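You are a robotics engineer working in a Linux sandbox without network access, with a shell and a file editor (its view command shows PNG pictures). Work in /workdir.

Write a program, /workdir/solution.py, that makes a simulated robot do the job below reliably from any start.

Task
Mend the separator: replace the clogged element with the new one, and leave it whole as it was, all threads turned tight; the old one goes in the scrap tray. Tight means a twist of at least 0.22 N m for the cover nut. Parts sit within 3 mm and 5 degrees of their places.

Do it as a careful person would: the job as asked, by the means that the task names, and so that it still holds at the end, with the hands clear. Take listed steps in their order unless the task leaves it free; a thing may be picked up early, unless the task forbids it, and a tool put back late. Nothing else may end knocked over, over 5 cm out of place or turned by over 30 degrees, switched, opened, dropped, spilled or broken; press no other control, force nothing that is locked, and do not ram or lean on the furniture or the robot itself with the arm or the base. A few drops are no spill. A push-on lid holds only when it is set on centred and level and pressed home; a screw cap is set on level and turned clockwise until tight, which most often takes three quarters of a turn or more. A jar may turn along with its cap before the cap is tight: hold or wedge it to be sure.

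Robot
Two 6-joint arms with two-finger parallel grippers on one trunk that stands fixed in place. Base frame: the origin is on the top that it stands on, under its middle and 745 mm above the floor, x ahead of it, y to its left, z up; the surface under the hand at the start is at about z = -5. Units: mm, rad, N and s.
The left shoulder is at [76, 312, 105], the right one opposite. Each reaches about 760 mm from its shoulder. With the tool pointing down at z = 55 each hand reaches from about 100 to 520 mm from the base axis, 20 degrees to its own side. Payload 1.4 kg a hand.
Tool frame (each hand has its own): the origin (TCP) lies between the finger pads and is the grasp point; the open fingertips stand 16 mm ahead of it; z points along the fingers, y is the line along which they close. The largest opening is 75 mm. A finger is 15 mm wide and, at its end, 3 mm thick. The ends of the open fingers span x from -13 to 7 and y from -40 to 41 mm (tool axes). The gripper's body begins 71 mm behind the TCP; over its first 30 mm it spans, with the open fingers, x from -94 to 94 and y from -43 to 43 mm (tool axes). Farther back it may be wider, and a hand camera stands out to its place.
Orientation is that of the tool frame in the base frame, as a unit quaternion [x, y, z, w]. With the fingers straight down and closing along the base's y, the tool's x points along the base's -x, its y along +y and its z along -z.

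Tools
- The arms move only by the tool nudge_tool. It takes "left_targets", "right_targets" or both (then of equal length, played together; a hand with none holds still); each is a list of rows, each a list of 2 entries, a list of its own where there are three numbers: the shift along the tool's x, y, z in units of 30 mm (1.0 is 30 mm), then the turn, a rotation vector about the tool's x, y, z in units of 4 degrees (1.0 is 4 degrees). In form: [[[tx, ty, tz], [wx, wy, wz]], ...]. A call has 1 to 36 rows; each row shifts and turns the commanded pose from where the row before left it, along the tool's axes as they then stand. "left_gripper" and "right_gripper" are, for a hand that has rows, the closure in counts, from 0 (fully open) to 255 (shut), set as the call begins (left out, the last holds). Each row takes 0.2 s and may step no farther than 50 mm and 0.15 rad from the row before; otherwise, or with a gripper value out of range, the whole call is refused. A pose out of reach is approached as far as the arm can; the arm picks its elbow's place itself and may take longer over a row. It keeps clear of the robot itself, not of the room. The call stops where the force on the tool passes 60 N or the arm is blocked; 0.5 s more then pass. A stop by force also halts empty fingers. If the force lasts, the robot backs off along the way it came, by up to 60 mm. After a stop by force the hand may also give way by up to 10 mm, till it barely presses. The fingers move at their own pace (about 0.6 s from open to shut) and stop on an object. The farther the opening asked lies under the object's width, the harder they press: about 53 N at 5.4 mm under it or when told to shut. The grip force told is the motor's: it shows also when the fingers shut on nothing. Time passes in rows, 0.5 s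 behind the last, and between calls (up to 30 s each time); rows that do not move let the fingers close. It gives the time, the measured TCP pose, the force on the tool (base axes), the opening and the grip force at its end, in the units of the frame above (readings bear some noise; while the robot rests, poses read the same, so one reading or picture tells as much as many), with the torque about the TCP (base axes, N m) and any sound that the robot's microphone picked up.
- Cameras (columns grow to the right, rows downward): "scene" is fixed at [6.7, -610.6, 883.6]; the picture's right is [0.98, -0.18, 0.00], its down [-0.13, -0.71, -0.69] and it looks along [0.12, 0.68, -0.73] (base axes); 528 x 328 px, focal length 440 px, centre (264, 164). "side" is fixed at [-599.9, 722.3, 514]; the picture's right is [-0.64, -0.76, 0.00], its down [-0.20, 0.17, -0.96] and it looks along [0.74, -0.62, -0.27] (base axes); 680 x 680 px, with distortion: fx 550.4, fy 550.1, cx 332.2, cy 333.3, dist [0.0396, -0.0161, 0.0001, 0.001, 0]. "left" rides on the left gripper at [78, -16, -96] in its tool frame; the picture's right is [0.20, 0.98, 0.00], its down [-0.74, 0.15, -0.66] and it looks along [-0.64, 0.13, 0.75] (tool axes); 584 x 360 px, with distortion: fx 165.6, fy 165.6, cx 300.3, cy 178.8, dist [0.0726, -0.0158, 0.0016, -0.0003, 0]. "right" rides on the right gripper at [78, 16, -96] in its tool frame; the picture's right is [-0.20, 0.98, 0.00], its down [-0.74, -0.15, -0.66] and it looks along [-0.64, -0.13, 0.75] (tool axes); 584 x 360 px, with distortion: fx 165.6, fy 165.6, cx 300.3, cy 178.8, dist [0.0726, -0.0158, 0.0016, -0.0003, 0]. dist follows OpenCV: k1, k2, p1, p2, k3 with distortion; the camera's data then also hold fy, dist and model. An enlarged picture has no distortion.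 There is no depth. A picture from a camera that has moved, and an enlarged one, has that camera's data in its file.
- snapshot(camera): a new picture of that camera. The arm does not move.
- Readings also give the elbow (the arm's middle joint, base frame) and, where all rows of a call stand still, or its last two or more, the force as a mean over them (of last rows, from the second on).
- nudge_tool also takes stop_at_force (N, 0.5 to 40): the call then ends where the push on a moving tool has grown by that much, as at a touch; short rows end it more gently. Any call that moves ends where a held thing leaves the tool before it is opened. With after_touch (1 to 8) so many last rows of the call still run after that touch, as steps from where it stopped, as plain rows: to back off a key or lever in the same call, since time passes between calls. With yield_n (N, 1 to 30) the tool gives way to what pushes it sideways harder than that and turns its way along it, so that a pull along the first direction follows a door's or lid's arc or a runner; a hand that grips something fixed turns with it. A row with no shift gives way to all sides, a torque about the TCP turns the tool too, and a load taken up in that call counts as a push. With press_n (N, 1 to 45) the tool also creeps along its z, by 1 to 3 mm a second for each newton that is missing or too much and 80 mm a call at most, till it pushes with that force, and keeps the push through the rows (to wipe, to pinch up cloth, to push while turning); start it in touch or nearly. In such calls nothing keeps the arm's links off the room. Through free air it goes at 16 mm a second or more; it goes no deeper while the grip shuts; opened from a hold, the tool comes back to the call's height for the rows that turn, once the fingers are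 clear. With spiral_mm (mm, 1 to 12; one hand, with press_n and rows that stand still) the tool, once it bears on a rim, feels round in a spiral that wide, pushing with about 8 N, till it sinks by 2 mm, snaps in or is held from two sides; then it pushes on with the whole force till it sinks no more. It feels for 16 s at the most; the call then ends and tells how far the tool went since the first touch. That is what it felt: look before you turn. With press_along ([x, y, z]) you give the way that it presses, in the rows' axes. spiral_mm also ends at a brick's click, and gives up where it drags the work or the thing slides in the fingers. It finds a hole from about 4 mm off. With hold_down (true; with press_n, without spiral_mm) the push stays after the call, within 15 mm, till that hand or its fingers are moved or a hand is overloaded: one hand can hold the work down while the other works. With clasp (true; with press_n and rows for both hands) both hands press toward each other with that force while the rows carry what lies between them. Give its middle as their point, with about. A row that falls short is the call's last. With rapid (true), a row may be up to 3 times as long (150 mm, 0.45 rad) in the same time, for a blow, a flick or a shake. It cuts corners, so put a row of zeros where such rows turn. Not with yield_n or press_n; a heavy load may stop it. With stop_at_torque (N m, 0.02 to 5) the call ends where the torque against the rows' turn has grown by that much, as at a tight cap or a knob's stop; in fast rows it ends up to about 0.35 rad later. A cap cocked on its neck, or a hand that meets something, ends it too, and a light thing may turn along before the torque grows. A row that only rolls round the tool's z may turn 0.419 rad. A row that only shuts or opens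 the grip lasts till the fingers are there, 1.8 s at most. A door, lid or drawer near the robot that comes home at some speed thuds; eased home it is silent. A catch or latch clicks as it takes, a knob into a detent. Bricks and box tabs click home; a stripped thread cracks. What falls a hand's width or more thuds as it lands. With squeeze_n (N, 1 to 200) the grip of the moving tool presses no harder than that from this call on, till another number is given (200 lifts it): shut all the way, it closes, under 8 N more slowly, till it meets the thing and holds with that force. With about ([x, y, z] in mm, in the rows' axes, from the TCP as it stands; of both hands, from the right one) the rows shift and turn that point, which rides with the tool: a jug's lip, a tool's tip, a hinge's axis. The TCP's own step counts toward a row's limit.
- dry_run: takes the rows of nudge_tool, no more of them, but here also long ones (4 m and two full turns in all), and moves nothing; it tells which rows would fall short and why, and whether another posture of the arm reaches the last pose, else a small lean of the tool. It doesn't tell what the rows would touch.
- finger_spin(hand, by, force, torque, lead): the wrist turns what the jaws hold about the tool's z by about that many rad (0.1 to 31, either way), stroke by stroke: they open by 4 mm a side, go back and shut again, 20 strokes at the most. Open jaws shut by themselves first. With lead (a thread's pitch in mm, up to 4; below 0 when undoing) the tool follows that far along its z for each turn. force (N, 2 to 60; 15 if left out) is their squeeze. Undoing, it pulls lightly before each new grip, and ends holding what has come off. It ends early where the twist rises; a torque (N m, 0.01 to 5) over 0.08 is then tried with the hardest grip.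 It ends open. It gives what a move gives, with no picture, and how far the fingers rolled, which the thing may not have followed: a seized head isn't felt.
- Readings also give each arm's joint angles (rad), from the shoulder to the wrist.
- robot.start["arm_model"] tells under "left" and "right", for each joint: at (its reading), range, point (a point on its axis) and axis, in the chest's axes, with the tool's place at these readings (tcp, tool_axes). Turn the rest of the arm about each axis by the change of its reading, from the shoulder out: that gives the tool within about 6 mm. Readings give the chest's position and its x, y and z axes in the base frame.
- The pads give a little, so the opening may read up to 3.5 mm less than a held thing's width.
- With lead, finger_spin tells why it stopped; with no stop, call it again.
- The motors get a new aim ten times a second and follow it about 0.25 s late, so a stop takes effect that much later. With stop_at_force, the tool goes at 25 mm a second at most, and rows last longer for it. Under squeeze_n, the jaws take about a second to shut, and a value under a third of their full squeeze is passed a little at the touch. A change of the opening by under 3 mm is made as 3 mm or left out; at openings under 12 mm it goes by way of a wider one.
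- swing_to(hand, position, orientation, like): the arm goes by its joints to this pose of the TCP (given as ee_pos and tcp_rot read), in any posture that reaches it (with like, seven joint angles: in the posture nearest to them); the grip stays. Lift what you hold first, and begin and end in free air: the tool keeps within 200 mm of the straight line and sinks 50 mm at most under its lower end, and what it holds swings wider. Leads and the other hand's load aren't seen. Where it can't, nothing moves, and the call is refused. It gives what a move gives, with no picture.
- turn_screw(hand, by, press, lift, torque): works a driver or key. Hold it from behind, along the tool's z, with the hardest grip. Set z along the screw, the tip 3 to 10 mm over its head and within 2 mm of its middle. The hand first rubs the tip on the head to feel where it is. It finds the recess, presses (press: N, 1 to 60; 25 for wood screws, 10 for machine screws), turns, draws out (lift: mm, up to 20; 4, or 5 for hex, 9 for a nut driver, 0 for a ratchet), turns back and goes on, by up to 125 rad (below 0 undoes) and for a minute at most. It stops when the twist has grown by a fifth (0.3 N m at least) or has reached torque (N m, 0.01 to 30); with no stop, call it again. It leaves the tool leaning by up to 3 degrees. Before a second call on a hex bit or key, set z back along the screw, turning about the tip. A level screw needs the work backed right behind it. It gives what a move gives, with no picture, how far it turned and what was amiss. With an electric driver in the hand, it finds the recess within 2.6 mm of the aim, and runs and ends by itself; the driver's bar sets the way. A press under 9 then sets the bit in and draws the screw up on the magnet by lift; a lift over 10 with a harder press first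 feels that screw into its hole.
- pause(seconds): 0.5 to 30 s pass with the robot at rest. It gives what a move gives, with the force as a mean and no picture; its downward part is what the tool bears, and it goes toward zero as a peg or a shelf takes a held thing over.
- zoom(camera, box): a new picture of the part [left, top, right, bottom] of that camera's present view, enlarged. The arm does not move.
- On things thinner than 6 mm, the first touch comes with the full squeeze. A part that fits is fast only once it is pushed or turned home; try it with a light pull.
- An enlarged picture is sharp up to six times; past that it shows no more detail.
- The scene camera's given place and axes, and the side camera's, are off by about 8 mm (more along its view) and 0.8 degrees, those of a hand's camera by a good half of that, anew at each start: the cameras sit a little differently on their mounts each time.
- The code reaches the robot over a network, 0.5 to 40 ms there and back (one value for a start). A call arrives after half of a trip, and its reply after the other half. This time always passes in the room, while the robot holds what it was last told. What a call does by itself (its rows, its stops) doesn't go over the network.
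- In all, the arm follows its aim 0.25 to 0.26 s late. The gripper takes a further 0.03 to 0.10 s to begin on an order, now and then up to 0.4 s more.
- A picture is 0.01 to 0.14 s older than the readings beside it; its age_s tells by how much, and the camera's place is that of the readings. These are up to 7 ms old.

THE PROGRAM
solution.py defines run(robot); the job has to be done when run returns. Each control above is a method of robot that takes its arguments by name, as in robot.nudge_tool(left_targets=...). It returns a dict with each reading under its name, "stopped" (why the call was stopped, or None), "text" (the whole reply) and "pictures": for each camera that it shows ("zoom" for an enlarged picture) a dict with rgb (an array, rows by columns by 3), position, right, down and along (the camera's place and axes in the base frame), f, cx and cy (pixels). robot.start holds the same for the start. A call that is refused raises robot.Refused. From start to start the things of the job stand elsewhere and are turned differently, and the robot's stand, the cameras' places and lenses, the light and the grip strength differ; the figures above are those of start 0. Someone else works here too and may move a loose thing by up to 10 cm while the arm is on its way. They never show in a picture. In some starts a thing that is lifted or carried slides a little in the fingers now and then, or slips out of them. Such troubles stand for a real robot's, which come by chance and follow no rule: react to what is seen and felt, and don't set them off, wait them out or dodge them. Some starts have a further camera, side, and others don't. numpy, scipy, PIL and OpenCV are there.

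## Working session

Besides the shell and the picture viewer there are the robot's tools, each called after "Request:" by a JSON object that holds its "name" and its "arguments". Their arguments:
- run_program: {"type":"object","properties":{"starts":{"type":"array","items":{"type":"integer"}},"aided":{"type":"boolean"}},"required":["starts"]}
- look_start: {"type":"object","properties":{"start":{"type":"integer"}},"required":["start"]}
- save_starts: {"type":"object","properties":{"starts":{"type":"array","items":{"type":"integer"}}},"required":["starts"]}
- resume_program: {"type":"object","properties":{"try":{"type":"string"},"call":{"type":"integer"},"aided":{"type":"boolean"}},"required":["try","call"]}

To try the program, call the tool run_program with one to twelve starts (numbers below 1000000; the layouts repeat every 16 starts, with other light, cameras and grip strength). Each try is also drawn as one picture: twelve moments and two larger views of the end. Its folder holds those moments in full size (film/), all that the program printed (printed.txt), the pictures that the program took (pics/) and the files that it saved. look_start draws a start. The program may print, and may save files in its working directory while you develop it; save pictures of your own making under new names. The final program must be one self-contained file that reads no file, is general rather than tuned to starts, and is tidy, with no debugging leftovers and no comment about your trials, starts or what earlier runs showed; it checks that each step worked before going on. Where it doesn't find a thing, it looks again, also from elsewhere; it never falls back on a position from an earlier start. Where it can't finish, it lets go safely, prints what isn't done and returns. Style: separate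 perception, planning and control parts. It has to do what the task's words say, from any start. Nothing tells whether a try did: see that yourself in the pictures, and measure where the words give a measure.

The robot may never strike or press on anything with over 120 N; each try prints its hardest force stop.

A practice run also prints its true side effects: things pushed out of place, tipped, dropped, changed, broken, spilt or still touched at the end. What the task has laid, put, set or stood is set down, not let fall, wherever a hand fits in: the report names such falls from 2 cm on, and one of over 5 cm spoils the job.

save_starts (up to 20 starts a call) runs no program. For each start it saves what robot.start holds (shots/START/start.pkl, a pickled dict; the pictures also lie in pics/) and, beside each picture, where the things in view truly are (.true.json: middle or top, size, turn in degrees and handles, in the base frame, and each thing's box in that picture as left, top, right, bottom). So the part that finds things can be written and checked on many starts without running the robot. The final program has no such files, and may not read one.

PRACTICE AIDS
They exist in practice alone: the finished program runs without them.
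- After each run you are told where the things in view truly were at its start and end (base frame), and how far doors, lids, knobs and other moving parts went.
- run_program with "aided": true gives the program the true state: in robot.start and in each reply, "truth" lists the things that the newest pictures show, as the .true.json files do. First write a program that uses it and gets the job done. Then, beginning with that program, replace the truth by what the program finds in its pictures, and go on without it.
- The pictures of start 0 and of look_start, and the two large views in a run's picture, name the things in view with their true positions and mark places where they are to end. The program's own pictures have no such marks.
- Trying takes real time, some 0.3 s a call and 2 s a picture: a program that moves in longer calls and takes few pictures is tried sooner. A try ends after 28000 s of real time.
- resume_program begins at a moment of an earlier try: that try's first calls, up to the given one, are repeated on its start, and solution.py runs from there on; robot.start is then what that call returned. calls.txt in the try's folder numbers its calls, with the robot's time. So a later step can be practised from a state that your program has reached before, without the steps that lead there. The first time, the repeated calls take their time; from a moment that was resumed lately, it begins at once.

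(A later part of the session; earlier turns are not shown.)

```bash
cd /workdir && cat parts/60_plan.py parts/70_arm.py
```

```text
# =============================================================================
# Planning: free space and paths
# =============================================================================

def arm_spheres(hand, opening, load=()):
    """Spheres that enclose an arm and the points `load` in its hand: link, centre at zero angles, radius."""
    spheres = [(1, 20, 0, z, 42) for z in (70, 120, 170, 220)] + [(2, 20, 0, 264, 50)]
    spheres += [(2, x, 0, 324, 38) for x in (60, 110, 160, 210)]
    spheres += [(3, 265, 0, 324, 42), (3, 265, 0, 285, 38), (3, 325, 0, 250, 42), (4, 265, 0, 250, 36)]
    tool = [(x, y, -67, 20) for x in (-10, -44, -78) for y in (-30, 0, 30)]
    tool += [(-44, 0, z, 36) for z in (-95, -130)] + [(-80, 0, -95, 18)]
    tool += [(x, -SIDE[hand] * y, z, r) for x, y, z, r in ((82, 16, -101, 26), (50, 11, -108, 14), (20, 6, -112, 14))]
    finger = ((2, 2, 11, 6), (0, 3, 0, 8), (-2, 5, -15, 10), (-3, 8, -30, 12), (-4, 11, -47, 14),
              (-14, 3, -5, 6), (-24, 6, -20, 9), (-33, 10, -38, 14), (-60, 12, -48, 15), (-84, 12, -50, 15))
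    tool += [(x, side * (opening / 2 + y), z, r) for x, y, z, r in finger for side in (1, -1)]
    tool = np.array(tool + [(*point, 1) for point in load], float)
    spheres = np.vstack([spheres, np.column_stack([np.full(len(tool), 5), apply(HOME_TCP, tool[:, :3]), tool[:, 3]])])
    return spheres[:, 0].astype(int), spheres[:, 1:4], spheres[:, 4]


def sphere_centres(chain, q, links, centres):
    frames = np.array(chain.frames(q))[links]
    return np.einsum("nij,nj->ni", frames[:, :3, :3], centres) + frames[:, :3, 3]


def robot_hulls(idle, idle_angles):
    """The camera mast, the arms' foot plates and the arm that is not at work."""
    hulls = [prism(56, -20, 50), prism(46, 50, 105), np.vstack([prism(24, 95, 96), prism(24, 0, 1, (-190, 0, 570))])]
    hulls += [box((20, 100), 300 * side + np.array([-105, 105]), (-20, 26)) for side in SIDE.values()]
    hulls.append(prism(55, -120, 50, arm_base(idle.hand)))
    links, centres, radii = arm_spheres(idle.hand, FULL_OPENING)
    cube = box((-1, 1), (-1, 1), (-1, 1))
    corners = sphere_centres(idle.true, idle_angles, links, centres)[:, None] + radii[:, None, None] * cube
    return hulls + [corners[chosen].reshape(-1, 3) for chosen in (links == 1, links == 2, links > 2)]


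class Obstacles:
    """Convex bodies on a level table."""

    def __init__(self, table, hulls):
        self.table = table
        faces = [np.unique(ConvexHull(hull).equations.round(4), axis=0) for hull in hulls]
        self.faces = np.vstack(faces)
        self.firsts = np.cumsum([0] + [len(f) for f in faces[:-1]])

    def distance(self, points):
        outside = np.maximum.reduceat(points @ self.faces[:, :3].T + self.faces[:, 3], self.firsts, axis=1)
        return outside.min(axis=1)


class FreeSpace:
    """Tells how well an arm, with its opening and load, keeps off obstacles, itself and its joints' ends."""

    def __init__(self, kinematics, obstacles, opening, load=()):
        self.kinematics, self.obstacles, self.hand = kinematics, obstacles, kinematics.hand
        self.links, self.centres, self.radii = arm_spheres(self.hand, opening, load)
        self.joint_reserve = 0.03

    def joint_room(self, q):
        """How far the joints are from their ends, and the wrist from the shoulder's axis."""
        motors = q - self.kinematics.offsets
        steps, pitches = np.diff(JOINT_POINTS[:5], axis=0), np.cumsum(np.r_[0, q[1:4]])
        reach = steps[:, 0] @ np.cos(pitches) + steps[:, 2] @ np.sin(pitches)
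        return min((motors - JOINT_LOW).min(), (JOINT_HIGH - motors).min(), motors[2] + 1.1, (reach - 40) / 170)

    def clearance(self, q, table=True):
        if q is None or self.joint_room(q) < self.joint_reserve:
            return -np.inf
        points = sphere_centres(self.kinematics.true, q, self.links, self.centres)
        room = self.obstacles.distance(points)
        if table:
            room = np.minimum(room, points[:, 2] - self.obstacles.table)
        hand = self.links == 5
        own = np.vstack([points[self.links == 1], arm_base(self.hand), arm_base(self.hand) - 55 * UP])
        room[hand] = np.minimum(room[hand], (length(points[hand, None] - own) - [46, 46, 46, 46, 62, 62]).min(axis=1))
        return (room - self.radii).min()

    def way_out(self, tool):
        """How far the tool has to rise to be clear of everything."""
        self.joint_reserve, rises = -0.02, np.arange(0, 200, 10)
        rooms = [self.clearance(self.kinematics.true.inverse(raised(tool, rise))) for rise in rises]
        return rises[np.minimum(rooms, 22).argmax()]

    def sees(self, q, targets, spare):
        """Whether the camera sees the points past the arm, and past all that is farther than `spare` from them."""
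        camera = self.kinematics.true.forward(q) @ self.kinematics.mount
        local, eye = apply(inv(camera), targets), camera[:3, 3]
        if (np.abs(local[:, :2]) > local[:, 2:] * [1.4, 0.92]).any():
            return False
        ends = targets + spare * unit(eye - targets)
        lines = np.vstack(np.linspace(eye + 50 * unit(ends - eye), ends, 20))
        own = sphere_centres(self.kinematics.true, q, self.links, self.centres)
        return self.obstacles.distance(lines).min() > 5 and (length(lines[:, None] - own) - self.radii).min() > 16

    def passes(self, a, b, margin):
        """Whether the straight way between two sets of joint angles keeps the margin."""
        span = np.abs(b - a) @ [550, 600, 480, 270, 200, 150]
        t = 0.0
        while t < 1:
            room = self.clearance(a + t * (b - a))
            if room < margin:
                return False
            t += (room - margin + 4) / max(span, 1e-6)
        return True

    def path(self, start, goal):
        """Joint angles to go through on the way to `goal`, with as wide a margin as can be had."""
        self.joint_reserve = min(self.joint_reserve, self.joint_room(start) - 0.001)
        ends = min(self.clearance(start), self.clearance(goal)) - 1.5
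        if self.clearance(goal) > 0 and np.isfinite(ends):
            for margin in sorted({min(ends, wanted) for wanted in (28, 18, 10)}, reverse=True):
                found = self.plain_way(start, goal, margin) or self.grow_trees(start, goal, margin)
                if found:
                    return self.shorten(found, margin)[1:]
        raise Trouble("no free way for the arm")

    def plain_way(self, start, goal, margin):
        """The straight way, or else the lowest one that goes up, across and down."""
        if self.passes(start, goal, margin):
            return [start, goal]
        chain = self.kinematics.true
        ends = [chain.forward(q) for q in (start, goal)]
        for level in max(tool[2, 3] for tool in ends) + np.arange(0, 150, 35):
            way = [start, *(chain.inverse(raised(tool, level - tool[2, 3])) for tool in ends), goal]
            if all(self.clearance(b) > margin and self.passes(a, b, margin) for a, b in zip(way, way[1:])):
                return way
        return None

    def grow_trees(self, start, goal, margin):
        trees = [[start]], [[goal]]
        for attempt in range(1500):
            tree, other = trees[attempt % 2], trees[1 - attempt % 2]
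            scatter = (0.15 + attempt / 1500) * RANDOM.normal(size=6) * [0.7, 1, 1, 0.7, 0.5, 0.5]
            sample = start + RANDOM.random() * (goal - start) + scatter
            branch = min(tree, key=lambda way: length(way[-1] - sample))
            sample = branch[-1] + (sample - branch[-1]) * min(1, 0.4 / length(sample - branch[-1]))
            if self.clearance(sample) > margin and self.passes(branch[-1], sample, margin):
                tree.append(branch + [sample])
                rest = min(other, key=lambda way: length(way[-1] - sample))
                if self.passes(sample, rest[-1], margin):
                    way = tree[-1] + rest[::-1]
                    return way if way[0] is start else way[::-1]
        return None

    def shorten(self, way, margin):
        short = [way[0]]
        while len(way) > 1:
            reach = next(i for i in range(len(way) - 1, 0, -1) if i == 1 or self.passes(way[0], way[i], margin))
            short, way = short + [way[reach]], way[reach:]
        return short


# =============================================================================
# Control: the arm and its camera
# =============================================================================

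class Arm:
    """Moves one arm to true poses, making up for its calibration and for the friction and droop of its soft joints."""

    ROWS_PER_CALL = 36
    FRICTION = np.radians([0.1, 0.25, 0.3, 0.25, 0.2, 0.25])
    GIVE_PER_NM = 1 / np.array([80, 80, 80, 9, 9, 9])

    def __init__(self, robot, hand):
        self.robot, self.hand, self.reply = robot, hand, robot.start
        self.kinematics = Kinematics(hand, robot.start)
        self.lens = robot.start["pictures"][hand]
        self.payload = 0.0
        self.take_up(self.reading)

    def take_up(self, aim):
        """Goes on from a commanded pose that the robot has set itself."""
        self.aim = aim
        self.wanted = self.led = self.kinematics.read.inverse(aim)
        self.droop, self.trend = np.zeros(6), np.zeros(6)

    @property
    def reading(self):
        return read_pose(self.reply, self.hand)

    @property
    def motors(self):
        return self.kinematics.read.inverse(self.reading)

    @property
    def tool(self):
        """Where the tool truly is."""
        return self.kinematics.true_pose(self.reading)

    @property
    def angles(self):
        return self.kinematics.true_angles(self.wanted)

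    @property
    def target(self):
        """Where the tool is meant to be."""
        return self.kinematics.true.forward(self.angles)

    @property
    def opening(self):
        return self.reply[self.hand + "_gripper_width"]

    @property
    def twist(self):
        """The torque that resists a clockwise turn about the vertical."""
        return self.reply[self.hand + "_ft_torque"][2]

    def rows(self, aims):
        moves = [six_of(inv(before) @ after) for before, after in zip([self.aim] + aims, aims)]
        rows = [[(move[:3] / 30).tolist(), (np.degrees(move[3:]) / 4).tolist()] for move in moves]
        return {self.hand + "_targets": rows}

    def send(self, aims, **options):
        """Plays commanded poses, one a row."""
        aims = [part for pair in zip([self.aim] + aims, aims) for part in steps_between(*pair, 45, 0.145)]
        for first in range(0, len(aims), self.ROWS_PER_CALL):
            batch = aims[first:first + self.ROWS_PER_CALL]
            self.command("nudge_tool", batch[-1], **self.rows(batch), **options)

    def command(self, control, aim, **arguments):
        try:
            self.reply = getattr(self.robot, control)(**arguments)
        except self.robot.Refused as refusal:
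            self.wanted = self.motors
            raise Refusal(f"a move was refused: {refusal}")
        self.aim = aim
        if self.reply["stopped"]:
            self.take_up(self.reading)
            raise Stopped(self.reply["stopped"])

    def swing(self, aim, **options):
        """An absolute move through free air; after it the commanded pose is known exactly."""
        orientation = Rotation.from_matrix(aim[:3, :3]).as_quat().tolist()
        self.command("swing_to", aim, hand=self.hand, position=aim[:3, 3].tolist(), orientation=orientation, **options)

    def resync(self):
        """Clears what relative moves and corrections have added to the commanded pose."""
        self.droop = np.zeros(6)
        with contextlib.suppress(Refusal):
            self.swing(self.aim_at(self.angles), like=self.reply[self.hand + "_joint angles"])

    def may_reach(self, tool):
        """Asks the robot whether it would let the tool take this pose."""
        aim = self.kinematics.read.forward(self.kinematics.motor_angles(self.kinematics.true.inverse(tool)))
        return "no clear posture" not in self.robot.dry_run(**self.rows([aim]))["text"]

    def open(self, opening):
        if abs(opening - self.opening) > 2:
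            self.send([self.aim] * 2, **{self.hand + "_gripper": int(round(255 * (1 - opening / FULL_OPENING)))})

    def shut(self, squeeze):
        self.send([self.aim] * 5, squeeze_n=squeeze, **{self.hand + "_gripper": 255})

    def aim_at(self, q):
        """Makes `q` the next target, and returns the pose to command for it."""
        read = self.kinematics.read
        self.wanted = self.kinematics.motor_angles(q)
        led = self.wanted + self.droop - self.GIVE_PER_NM * read.torques(q, [(5, self.payload, HOME_TCP[:3, 3])])
        self.trend, self.led = np.clip(self.trend + (led - self.led) / 0.004, -1, 1), led
        return read.forward(np.clip(led + self.FRICTION * self.trend, JOINT_LOW, JOINT_HIGH))

    def follow(self, tools, **options):
        postures = [self.kinematics.true.inverse(tool) for tool in tools]
        if any(q is None for q in postures):
            raise Trouble("a pose is out of reach")
        self.send([self.aim_at(q) for q in postures], **options)

    def line(self, goal):
        self.follow(steps_between(self.target, goal, 12, 0.08))

    def sweep(self, goal):
        """Goes straight in joint space, easing in and out."""
        start = self.angles
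        for count in itertools.count(1):
            shares = np.arange(count + 1) / count
            shares -= 0.6 * np.sin(2 * np.pi * shares) / (2 * np.pi)
            tools = [self.kinematics.true.forward(start + t * (goal - start)) for t in shares]
            if (np.array([apart(a, b) for a, b in zip(tools, tools[1:])]) < [32, 0.125]).all():
                return self.follow(tools[1:])

    def travel(self, space, goal):
        way = space.path(self.angles, goal)
        if np.abs(self.wanted - self.motors + self.droop).max() > 0.012:
            self.resync()
        for q in way:
            self.sweep(q)

    def learn_droop(self):
        self.droop = np.clip(self.droop + 0.5 * (self.wanted - self.motors), -0.1, 0.1)

    def glide(self, goal, step, lag, corrected=True):
        """Goes straight in short steps. Returns False where the tool is held back by more than `lag`."""
        way = unit((goal - self.target)[:3, 3])
        for tool in steps_between(self.target, goal, step, 0.05):
            if corrected:
                self.learn_droop()
            self.follow([tool])
            if (tool - self.tool)[:3, 3] @ way > lag:
                return False
        return True

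    def settle(self, goal, tolerance, point=(0, 0, 0)):
        """Goes to a goal in free air and corrects the aim till `point` of the tool frame rests there."""
        self.line(goal)
        for _ in range(5):
            miss = length(apply(goal, point) - apply(self.tool, point))
            if miss < tolerance and apart(goal, self.tool)[1] < 0.012 * tolerance:
                break
            self.learn_droop()
            self.follow([goal])

    def relax(self):
        """Stays where the tool is, neither pushing nor carrying."""
        self.payload, self.led, self.trend = 0.0, self.motors + self.droop, np.zeros(6)
        self.follow([self.tool])

    def look(self, points=None):
        """A picture enlarged on the given points, or a wide one."""
        size = np.array(self.lens["rgb"].shape[1::-1])
        low, high = np.zeros(2), size
        if points is not None:
            local = apply(inv(self.tool @ self.kinematics.mount), points)
            pixels = [self.lens["cx"], self.lens["cy"]] + self.lens["f"] * local[:, :2] / np.maximum(local[:, 2:], 10.0)
            low, high = np.clip([pixels.min(axis=0), pixels.max(axis=0)], 0, size)
            half = size / 2 * np.clip(((high - low + 8) / size).max(), 1 / 6, 1)
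            middle = np.clip((low + high) / 2, half, size - half)
            low, high = middle - half, middle + half
        reply = self.robot.zoom(camera=self.hand, box=[int(round(v)) for v in (*low, *high)])
        return View(reply["pictures"]["zoom"], self.kinematics, self.opening)
```

```bash
cd /workdir && ls runs/027_start401 && grep -n "left the tool" runs/027_start40[17]/calls.txt | cut -c1-400; head -c 600 runs/027_start401/calls.txt; grep -l "left the tool" runs/*/printed.txt
```

```text
calls.txt
film
film.png
pics
printed.txt
solution.py
1 2.2 s nudge_tool
2 3.1 s swing_to
3 5.5 s nudge_tool
4 6.7 s swing_to
5 9.8 s nudge_tool
6 15.2 s nudge_tool
7 15.2 s zoom
8 21.1 s nudge_tool
9 21.2 s zoom
10 26.9 s nudge_tool
11 27.0 s zoom
12 29.6 s nudge_tool
13 29.7 s zoom
14 36.7 s nudge_tool
15 36.7 s zoom
16 43.7 s nudge_tool
17 43.8 s zoom
18 49.5 s nudge_tool
19 49.6 s zoom
20 55.5 s nudge_tool
21 55.5 s zoom
22 58.3 s nudge_tool
23 58.3 s zoom
24 62.9 s nudge_tool
25 63.0 s zoom
26 65.9 s nudge_tool
27 65.9 s zoom
28 72.9 s nudge_tool
29 72.9 s zoom
30 75.8 s nudge_tool
31 75.9 s zoom
32 78.3 s nudge_tool
33 78.3 s zoom
34 116.1 runs/021_start112/printed.txt
runs/021_start115/printed.txt
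runs/022_start111/printed.txt
runs/023_start210/printed.txt
runs/025_start306/printed.txt
runs/027_start401/printed.txt
runs/027_start407/printed.txt
```

```bash
cd /workdir && for r in 021_start112 021_start115 022_start111 023_start210 025_start306; do echo == $r; cat runs/$r/printed.txt | cut -c1-200 | head -8; done; grep -l "slipped" runs/*/printed.txt; echo; for s in 401 407; do awk '{printf "%s:%s:%s ", $1,$2,substr($4,1,2)}' runs/027_start$s/calls.txt | tr ' ' '\n' | awk -F: '$2>380 && $2<470' | tr '\n' ' '; echo; ls runs/027_start$s/pics | head -80 | tr '\n' ' '; done
```

```text
== 021_start112
trouble stopped in row 1 (right hand): the held thing left the tool; the commanded pose is now the measured one
== 021_start115
trouble stopped in row 5 (right hand): the held thing left the tool; the commanded pose is now the measured one
== 022_start111
Setback: stopped in row 1 (right hand): the held thing left the tool; the commanded pose is now the measured one
Setback: the filter cover does not sit right
The separator is mended.
== 023_start210
Setback: the nut does not come tight on the cover
Setback: stopped in row 13 (right hand): the held thing left the tool; the commanded pose is now the measured one
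The separator is mended.
== 025_start306
Setback: the cover nut has slipped out
Setback: the cover nut is not to be found
Setback: the new element has slipped out
Setback: stopped in row 1 (right hand): the held thing left the tool; the commanded pose is now the measured one
Setback: no way to move the cover nut
Setback: the cover nut is not to be found
Setback: the cover nut is not to be found
Setback: no way to move the cover nut
runs/025_start304/printed.txt
runs/025_start305/printed.txt
runs/025_start306/printed.txt
runs/025_start307/printed.txt
runs/025_start309/printed.txt
runs/025_start310/printed.txt
runs/025_start311/printed.txt
runs/025_start312/printed.txt
runs/025_start314/printed.txt
runs/025_start319/printed.txt

132:381.3:nu 133:385.4:nu 134:385.5:zo 135:386.9:nu 136:387.6:nu 137:388.4:nu 138:389.2:nu 139:389.9:nu 140:389.9:zo 141:390.8:dr 142:391.6:sw 143:396.6:nu 144:398.7:nu 145:398.8:zo 146:399.9:nu 147:400.7:nu 148:401.5:nu 149:402.3:nu 150:403.0:nu 151:403.8:nu 152:404.5:nu 153:405.3:nu 154:406.0:nu 155:406.8:nu 156:407.9:nu 157:409.2:nu 158:409.3:zo 159:411.0:dr 160:411.0:dr 161:411.1:dr 162:411.1:dr 163:411.2:dr 164:411.3:dr 165:411.3:dr 166:411.4:dr 167:411.4:dr 168:411.5:dr 169:413.9:nu 170:418.7:nu 171:419.4:nu 172:419.5:zo 173:421.2:nu 174:422.0:nu 175:422.0:zo 176:423.0:nu 177:423.7:nu 178:424.6:nu 179:426.9:nu 180:427.7:nu 181:428.4:nu 182:429.2:nu 183:429.9:nu 184:430.7:nu 185:431.4:nu 186:432.1:nu 187:432.9:nu 188:433.6:nu 189:434.4:nu 190:435.1:nu 191:435.9:nu 192:436.6:nu 193:437.4:nu 194:438.1:nu 195:438.2:zo 196:438.6:dr 197:441.4:nu 198:443.8:nu 199:444.6:nu 200:445.9:nu 201:447.0:nu 202:447.8:nu 203:449.1:nu 204:452.7:nu 205:452.8:zo 206:456.4:nu 207:456.4:zo 208:461.8:nu 209:461.8:zo 210:469.4:nu 211:469.4:zo 
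000_left.json 000_left.png 000_right.json 000_right.png 000_scene.json 000_scene.png 000_side.json 000_side.png 009_zoom.json 009_zoom.png 012_zoom.json 012_zoom.png 015_zoom.json 015_zoom.png 017_zoom.json 017_zoom.png 020_zoom.json 020_zoom.png 023_zoom.json 023_zoom.png 026_zoom.json 026_zoom.png 029_zoom.json 029_zoom.png 031_zoom.json 031_zoom.png 034_zoom.json 034_zoom.png 036_zoom.json 036_zoom.png 039_zoom.json 039_zoom.png 041_zoom.json 041_zoom.png 044_zoom.json 044_zoom.png 048_zoom.json 048_zoom.png 049_zoom.json 049_zoom.png 052_zoom.json 052_zoom.png 053_zoom.json 053_zoom.png 056_zoom.json 056_zoom.png 057_zoom.json 057_zoom.png 059_zoom.json 059_zoom.png 060_zoom.json 060_zoom.png 063_zoom.json 063_zoom.png 064_zoom.json 064_zoom.png 066_zoom.json 066_zoom.png 067_zoom.json 067_zoom.png 070_zoom.json 070_zoom.png 071_zoom.json 071_zoom.png 076_zoom.json 076_zoom.png 089_zoom.json 089_zoom.png 114_zoom.json 114_zoom.png 139_zoom.json 139_zoom.png 165_zoom.json 165_zoom.png 172_zoom.json 172_zoom.png 177_zoom.json 177_zoom.png 190_zoom.json 190_zoom.png 191:380.9:nu 192:382.2:nu 193:384.6:nu 194:385.3:nu 195:386.6:nu 196:387.8:nu 197:388.5:nu 198:390.2:nu 199:396.1:nu 200:396.1:zo 201:397.0:nu 202:399.7:nu 203:399.7:zo 204:400.6:sw 205:408.2:nu 206:410.3:nu 207:412.8:nu 208:412.8:zo 209:419.5:nu 210:422.4:nu 211:422.4:zo 212:425.7:nu 213:425.7:zo 214:426.5:sw 215:431.6:nu 216:431.6:zo 217:438.8:nu 218:438.8:zo 219:453.5:nu 220:453.5:zo 221:454.3:sw 222:455.2:nu 223:463.1:nu 224:465.2:nu 225:466.5:nu 226:466.5:zo 227:467.3:sw 
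000_left.json 000_left.png 000_right.json 000_right.png 000_scene.json 000_scene.png 000_side.json 000_side.png 009_zoom.json 009_zoom.png 012_zoom.json 012_zoom.png 015_zoom.json 015_zoom.png 017_zoom.json 017_zoom.png 020_zoom.json 020_zoom.png 023_zoom.json 023_zoom.png 026_zoom.json 026_zoom.png 029_zoom.json 029_zoom.png 031_zoom.json 031_zoom.png 034_zoom.json 034_zoom.png 036_zoom.json 036_zoom.png 039_zoom.json 039_zoom.png 041_zoom.json 041_zoom.png 044_zoom.json 044_zoom.png 047_zoom.json 047_zoom.png 048_zoom.json 048_zoom.png 050_zoom.json 050_zoom.png 051_zoom.json 051_zoom.png 054_zoom.json 054_zoom.png 055_zoom.json 055_zoom.png 057_zoom.json 057_zoom.png 058_zoom.json 058_zoom.png 062_zoom.json 062_zoom.png 063_zoom.json 063_zoom.png 065_zoom.json 065_zoom.png 066_zoom.json 066_zoom.png 070_zoom.json 070_zoom.png 071_zoom.json 071_zoom.png 076_zoom.json 076_zoom.png 089_zoom.json 089_zoom.png 117_zoom.json 117_zoom.png 148_zoom.json 148_zoom.png 154_zoom.json 154_zoom.png 159_zoom.json 159_zoom.png 164_zoom.json 164_zoom.png 178_zoom.json 178_zoom.png 
```

```bash
cd /workdir && cat parts/45_calib.py parts/85_nut.py; sed -n '/^def doubt_of/,$p' parts/40_fit.py; sed -n '/^def joined/,/^def nut_shape/p' parts/25_shapes.py
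```

```text
# =============================================================================
# Perception: self-calibration
# =============================================================================

def features_of(view):
    """Rays, their angular precision and descriptors of the picture's corners, the gripper's left out."""
    sift = cv2.SIFT_create(nfeatures=1200, contrastThreshold=0.012, enable_precise_upscale=True)
    keys, descriptors = sift.detectAndCompute(cv2.cvtColor(view.rgb, cv2.COLOR_RGB2GRAY), None)
    if len(keys) < 2:
        return np.zeros((0, 3)), np.zeros(0), np.zeros((0, 128), np.float32)
    rays = view.rays([key.pt for key in keys])
    blur = 0.35 * np.maximum(1.0, np.array([key.size for key in keys]) / 3) / view.f
    free = ~view.at(view.hand_mask(0.1), np.array([key.pt for key in keys]))
    return rays[free], blur[free], np.sqrt(descriptors / descriptors.sum(axis=1, keepdims=True))[free]


def match_features(first, second):
    """Indices of the features that two pictures have in common."""
    if min(len(first[0]), len(second[0])) < 20:
        return [], []
    likeness = first[2] @ second[2].T
    rows, partner = np.arange(len(likeness)), likeness.argmax(axis=1)
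    best, mutual = likeness[rows, partner], likeness.argmax(axis=0)[partner] == rows
    likeness[rows, partner] = 0
    rows = rows[mutual & (1 - best < 0.65 * (1 - likeness.max(axis=1)))]
    if len(rows) < 15:
        return [], []
    a, b = first[0][rows], second[0][partner[rows]]
    _, agree = cv2.findEssentialMat(a[:, :2] / a[:, 2:], b[:, :2] / b[:, 2:], np.eye(3),
                                    cv2.USAC_MAGSAC, 0.999, 0.008)
    if agree is None or np.count_nonzero(agree) < 12:
        return [], []
    rows = rows[agree.ravel() > 0]
    return rows, partner[rows]


def ray_misses(first, second, rays_a, rays_b):
    """The angle by which each pair of rays from two cameras misses meeting."""
    a, b = rays_a @ first[:3, :3].T, rays_b @ second[:3, :3].T
    base = unit(second[:3, 3] - first[:3, 3])
    across_a, across_b = np.cross(base, a), np.cross(base, b)
    return (across_a * b).sum(axis=1) / np.sqrt(0.5 * (across_a ** 2 + across_b ** 2).sum(axis=1) + 1e-3)


class Calibration:
    """Finds the arm's errors under which the rays of matched features meet and known things stand upright."""

    SPREAD = np.r_[np.radians([0.01, 1, 1, 3, 3, 3]), 4, 4, 12, np.radians([0.4, 0.4, 0.4, 1.5, 1.5])]
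    BACKLASH = np.radians([0.11, 0.15, 0.12, 0.12, 0.1, 0.1])
    UPRIGHT = np.array([20, 20, 20, 1e-4, 1e-4, 0.2])

    def __init__(self, kinematics):
        self.kinematics = kinematics
        self.views, self.angles, self.features, self.pairs, self.sightings = [], [], [], [], {}

    def add(self, view):
        new = features_of(view)
        for index, old in enumerate(self.features):
            a, b = match_features(old, new)
            if len(a):
                self.pairs.append((index, len(self.views), old[0][a], new[0][b], np.hypot(old[1][a], new[1][b])))
        motors = self.kinematics.read.inverse(view.reading)
        self.angles.append(motors + self.kinematics.read.sag(motors))
        self.views.append(view)
        self.features.append(new)

    def add_sighting(self, index, camera, sighting):
        self.sightings[index] = inv(camera) @ sighting.place, sighting.weight

    def cameras(self, errors, backlash):
        kin = self.kinematics
        kin.set_errors(errors)
        return [kin.true.forward(q + kin.offsets + play) @ kin.mount for q, play in zip(self.angles, backlash)]

    def linearise(self, unknowns):
        """Each camera's pose, and how it moves in its own axes with the unknowns."""
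        errors, backlash = unknowns[:14], unknowns[20:].reshape(-1, 6)
        moved = [self.cameras(errors + step, backlash) for step in 1e-5 * np.eye(14)]
        cameras, slopes = self.cameras(errors, backlash), np.zeros((len(self.views), 6, len(unknowns)))
        for i, camera in enumerate(cameras):
            slopes[i, :, :14] = np.array([six_of(inv(camera) @ others[i]) for others in moved]).T / 1e-5
            slopes[i, :, 20 + 6 * i:26 + 6 * i] = slopes[i, :, :6]
        return cameras, slopes

    def ray_equations(self, cameras, slopes, slack):
        nudges = [small_pose(step) for step in 1e-5 * np.eye(6)]
        for i, j, rays_a, rays_b, blur in self.pairs:
            miss = ray_misses(cameras[i], cameras[j], rays_a, rays_b)
            varied = [ray_misses(cameras[i] @ nudge, cameras[j], rays_a, rays_b) for nudge in nudges]
            varied += [ray_misses(cameras[i], cameras[j] @ nudge, rays_a, rays_b) for nudge in nudges]
            slope, weight = (np.array(varied) - miss) / 1e-5, 0.25 / (blur ** 2 + (miss / slack) ** 2)
            yield np.vstack([slopes[i], slopes[j]]), (slope * weight) @ slope.T, -slope @ (weight * miss)

    def sighting_equations(self, cameras, slopes, place):
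        for i, (seen, weight) in self.sightings.items():
            frame = inv(place) @ cameras[i]
            link, miss = -adjoint(frame) @ slopes[i], six_of(frame @ seen)
            link[:, 14:20] = np.eye(6)
            weight = 0.3 * weight / np.sqrt(1 + miss @ weight @ miss / 50)
            yield link, weight, weight @ miss

    def solve(self, place=np.eye(4)):
        """Updates the kinematics. The sighted thing, upright near `place`, levels the frame; its place is returned."""
        spread = np.r_[self.SPREAD, self.UPRIGHT, np.tile(self.BACKLASH, len(self.views))]
        unknowns = np.r_[self.kinematics.errors, np.zeros(len(spread) - 14)]
        for slack in (30, 20, 12, 8, 5, 3, 2, 1.5, 1.5, 1.5):
            cameras, slopes = self.linearise(unknowns)
            equations = list(self.ray_equations(cameras, slopes, slack))
            equations += self.sighting_equations(cameras, slopes, place @ small_pose(unknowns[14:20]))
            normal, pull = np.diag(spread ** -2.0), -unknowns / spread ** 2
            for link, more_normal, more_pull in equations:
                normal, pull = normal + link.T @ more_normal @ link, pull + link.T @ more_pull
            unknowns = unknowns + np.linalg.solve(normal, pull)
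        self.kinematics.set_errors(unknowns[:14])
        for view in self.views:
            view.locate(self.kinematics)
        return place @ small_pose(unknowns[14:20])


# =============================================================================
# Control: turning the nut
# =============================================================================

class NutTurner:
    """Turns the nut on the stud stroke by stroke, by swinging the leaning hand round it."""

    HARD_SQUEEZE = 50.0
    SNUG_TWIST = 0.28
    FIRM_TWIST = 0.6            # as read: the twist asked for, with a reserve for the joints' friction

    def __init__(self, handler):
        self.handler, self.arm, self.scene = handler, handler.arm, handler.scene
        space = handler.planner.space(NUT_GRIP.opening, without=self.scene.stack())
        self.lean, self.first, self.last = plan_strokes(space, self.scene.on_stud(NUT_SEAT))
        self.lead = PITCH * (self.last - self.first) / (2 * np.pi)
        self.most_strokes = int(2 * (THREAD_START - NUT_SEAT) / self.lead)

    @property
    def height(self):
        return self.scene.height(NUT)

    def reckon(self, rise):
        self.scene.places[NUT] = raised(self.scene.places[NUT], rise)

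    def measure(self):
        places = self.scene.places
        places[NUT] = self.handler.observer.sight(NUT, places[NUT], doubt_of(0.7, 2, 0, 0.5), by_stud=True)

    def tool(self, heading, above=1.0):
        return NUT_GRIP.tool(pose(self.scene.on_stud(self.height + above)), heading, self.lean)

    def approach(self):
        heading = (self.first + self.last) / 2
        self.arm.open(NUT_GRIP.opening)
        self.handler.go(self.tool(heading, 38))
        self.measure()
        self.arm.settle(self.tool(heading), 2.0)

    def regrip(self, heading, squeeze):
        arm = self.arm
        arm.open(NUT_GRIP.opening)
        turn = wrap(heading - heading_of(arm.target))
        arm.follow([self.tool(heading - t * turn) for t in np.linspace(1, 0, 2 + int(abs(turn) / 0.135))])
        if length((arm.target - arm.tool)[:3, 3]) > 2.2:
            arm.settle(arm.target, 1.5)
        self.handler.grasp(NUT, squeeze)

    def swing(self, heading, rise=0.0, rest=0, **options):
        start, centre = self.arm.target, self.scene.on_stud(0)
        turn = wrap(heading - heading_of(start))
        count = 1 + int(max(abs(turn) / 0.135, abs(rise) / 4))
        shares = np.minimum(np.arange(1, count + rest + 1) / count, 1)
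        self.arm.follow([raised(swivel(centre, t * turn) @ start, t * rise) for t in shares], **options)

    def unscrew(self):
        """Turns the nut off and lifts it. Near the thread's end each stroke pulls lightly, to feel it come loose."""
        self.approach()
        self.scene.thread = "loose"
        for stroke in range(self.most_strokes):
            self.regrip(self.first, self.HARD_SQUEEZE if stroke < 2 or self.height < NUT_SEAT + 2 else NUT_GRIP.squeeze)
            low = self.arm.tool[2, 3]
            self.swing(self.last, 6 if self.height > NUT_SEAT + 6 else self.lead)
            if self.arm.tool[2, 3] > low + 2.5:
                self.reckon(self.arm.tool[2, 3] - low)
                self.measure()
                if self.height > THREAD_START:
                    return self.handler.lift(NUT, STUD_TIP + 22 - self.height)
            else:
                self.reckon(self.lead)
                if stroke % 5 == 1:
                    self.measure()
        raise Trouble("the nut does not come off")

    def run_down(self):
        """A quick stroke. Returns whether the nut seems to have met the cover."""
        self.regrip(self.last, NUT_GRIP.squeeze)
        try:
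            self.swing(self.first, -1, stop_at_torque=self.SNUG_TWIST)
        except Stopped:
            return True
        self.reckon(-self.lead)
        return self.height < NUT_SEAT - 1

    def wrench(self):
        """A slow stroke with a hard grip. Returns whether the nut withstood a firm twist."""
        self.regrip(self.last, self.HARD_SQUEEZE)
        for heading in np.arange(self.last - 0.06, self.first, -0.06):
            self.swing(heading, rest=3)
            if self.arm.twist > self.FIRM_TWIST:
                self.arm.relax()
                return True
        return False

    def tighten(self):
        self.approach()
        firm = False
        for stroke in range(self.most_strokes):
            snug = self.run_down()
            if snug or stroke % 5 == 3:
                self.measure()
            firm = snug and self.wrench() and self.wrench()
            if firm:
                break
        self.arm.open(NUT_GRIP.opening)
        self.arm.line(raised(self.arm.target, 38))
        self.measure()
        self.scene.thread = "tight" if firm and self.height < NUT_SEAT + 2.5 else "jammed"
        if self.scene.thread == "jammed":
            raise Trouble("the nut does not come tight on the cover")


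def doubt_of(sideways, upward, tilt=0.0, turn=0.0):
    return np.diag([sideways, sideways, upward, tilt, tilt, turn])


def level_doubt(shape, place, sideways, upward):
    """The likely errors in the pose of a thing that rests on a level surface."""
    tilt, turn = (0.02, sideways / shape.size) if is_lying(place) else (0.0, 0.0)
    level = adjoint(inv(place) @ pose(shape.middle(place))) @ doubt_of(sideways, upward, tilt, turn)
    return np.column_stack([level, [0, 0, 0, 0, 0, 2.5 * sideways / shape.size]])


def spread_over(place, pivot, radius, step, turns):
    """Copies of a pose, shifted over a level disc and turned about the vertical through `pivot`."""
    ticks = step * np.arange(-int(radius / step), int(radius / step) + 1)
    shifts = box(ticks, ticks, (0,))
    shifts = shifts[length(shifts) <= radius + step / 2]
    places = np.repeat([swivel(pivot, turn) @ place for turn in turns], len(shifts), axis=0)
    places[:, :3, 3] += np.tile(shifts, (len(turns), 1))
    return places


def search(shape, about, radius, views, others=()):
    """The pose that agrees best with the pictures, within `radius` of `about` and at any turn about the vertical."""
    step = min(0.2 * shape.radius, 24.0, max(radius / 3, 1.0))
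    period = 2 * np.pi if is_lying(about) else shape.symmetry
    count = max(1, int(np.ceil(period * shape.size / step / 1.2)))
    turn = period / count
    places = spread_over(about, shape.middle(about), radius, step, turn * np.arange(count))

    def best(places, keep, thin):
        scores = edge_agreement(shape, places, views, step, others, thin)
        scores *= 0.6 + colour_agreement(shape, places, views)
        return places[np.argsort(-scores)[:keep]]

    if shape.colour:
        places = places[np.sort(np.argsort(-colour_agreement(shape, places, views))[:15000])]
    places = best(best(places, 400, 5), 12, 1)
    while step > 1.2:
        step, turn = step / 2, turn / 2
        turns = np.unique([-turn, 0, turn])
        finer = [spread_over(place, shape.middle(place), 1.2 * step, step, turns) for place in places]
        places = best(np.unique(np.vstack(finer).round(6), axis=0), 8, 1)
    return places[0]


def joined(lower, upper, place):
    """One shape made of two on the same axis; `place` is the upper one's pose in the frame of the lower."""
    edges, height = upper.edges.copy(), place[2, 3]
    edges[:, :12] = (edges[:, :12].reshape(-1, 3) @ place[:3, :3].T).reshape(-1, 12)
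    edges[:, 2] += height
    cores = tuple((radius, low + height, high + height) for radius, low, high in upper.cores)
    return replace(lower, edges=np.vstack([lower.edges, edges]), cores=lower.cores + cores,
                   turned=np.vstack([lower.turned, upper.turned + [0, height, 0, 0]]))


def element_shape(name, colour):
    edges = [rim(29.0, 81.1, 1), rim(7.7, 82.0, 1, 24, side=0), rim(29.0, 0.9, -1), rim(7.7, 0.0, -1, 24, side=0),
             rim(28.4, 77.2, 0), rim(28.2, 6.2, 0)]
    return Shape(name, np.vstack(edges), [prism(29, 0, 82)], wall(28.6, 8, 74, 14),
                 cores=((29, 0, 4), (26, 0, 82), (29, 78, 82)), colour=colour,
                 spots=tuple(np.outer([8.5, 25, 42, 59, 75], UP)), blanks=(3 * UP, 78.7 * UP), skin=28.0,
                 radius=29.0, height=82.0, rests=(0, 90), perches=(SEAT, TUBE_TOP, STUD_TIP))


def cover_shape():
    bend = np.radians(np.linspace(8, 68, 8))
    turned = [wall(17.9, 100, 110, 6), wall(5.9, 99, 110, 5)]
    for radius, rounding, shoulder in ((42.0, 23.5, 76.5), (39.1, 16.5, 74.0)):
        dome = [radius - rounding * (1 - np.cos(bend)), shoulder + 20 * np.sin(bend), np.cos(bend), np.sin(bend)]
        turned += [np.column_stack(dome), wall(radius, 6, 74, 13)]
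    edges = [rim(39.1, 0.0, -1, side=-1), rim(42.0, 0.0, -1), rim(17.9, 112.0, 1, 32)]
    return Shape("filter cover", np.vstack(edges), [prism(42, 0, 94), prism(18, 94, 112)], np.vstack(turned),
                 radius=42.0, height=112.0, rests=(0, 90), perches=(SEAT, BOWL_RIM, COVER_ON_STUD, ELEMENT_TOP))


def nut_shape():
```

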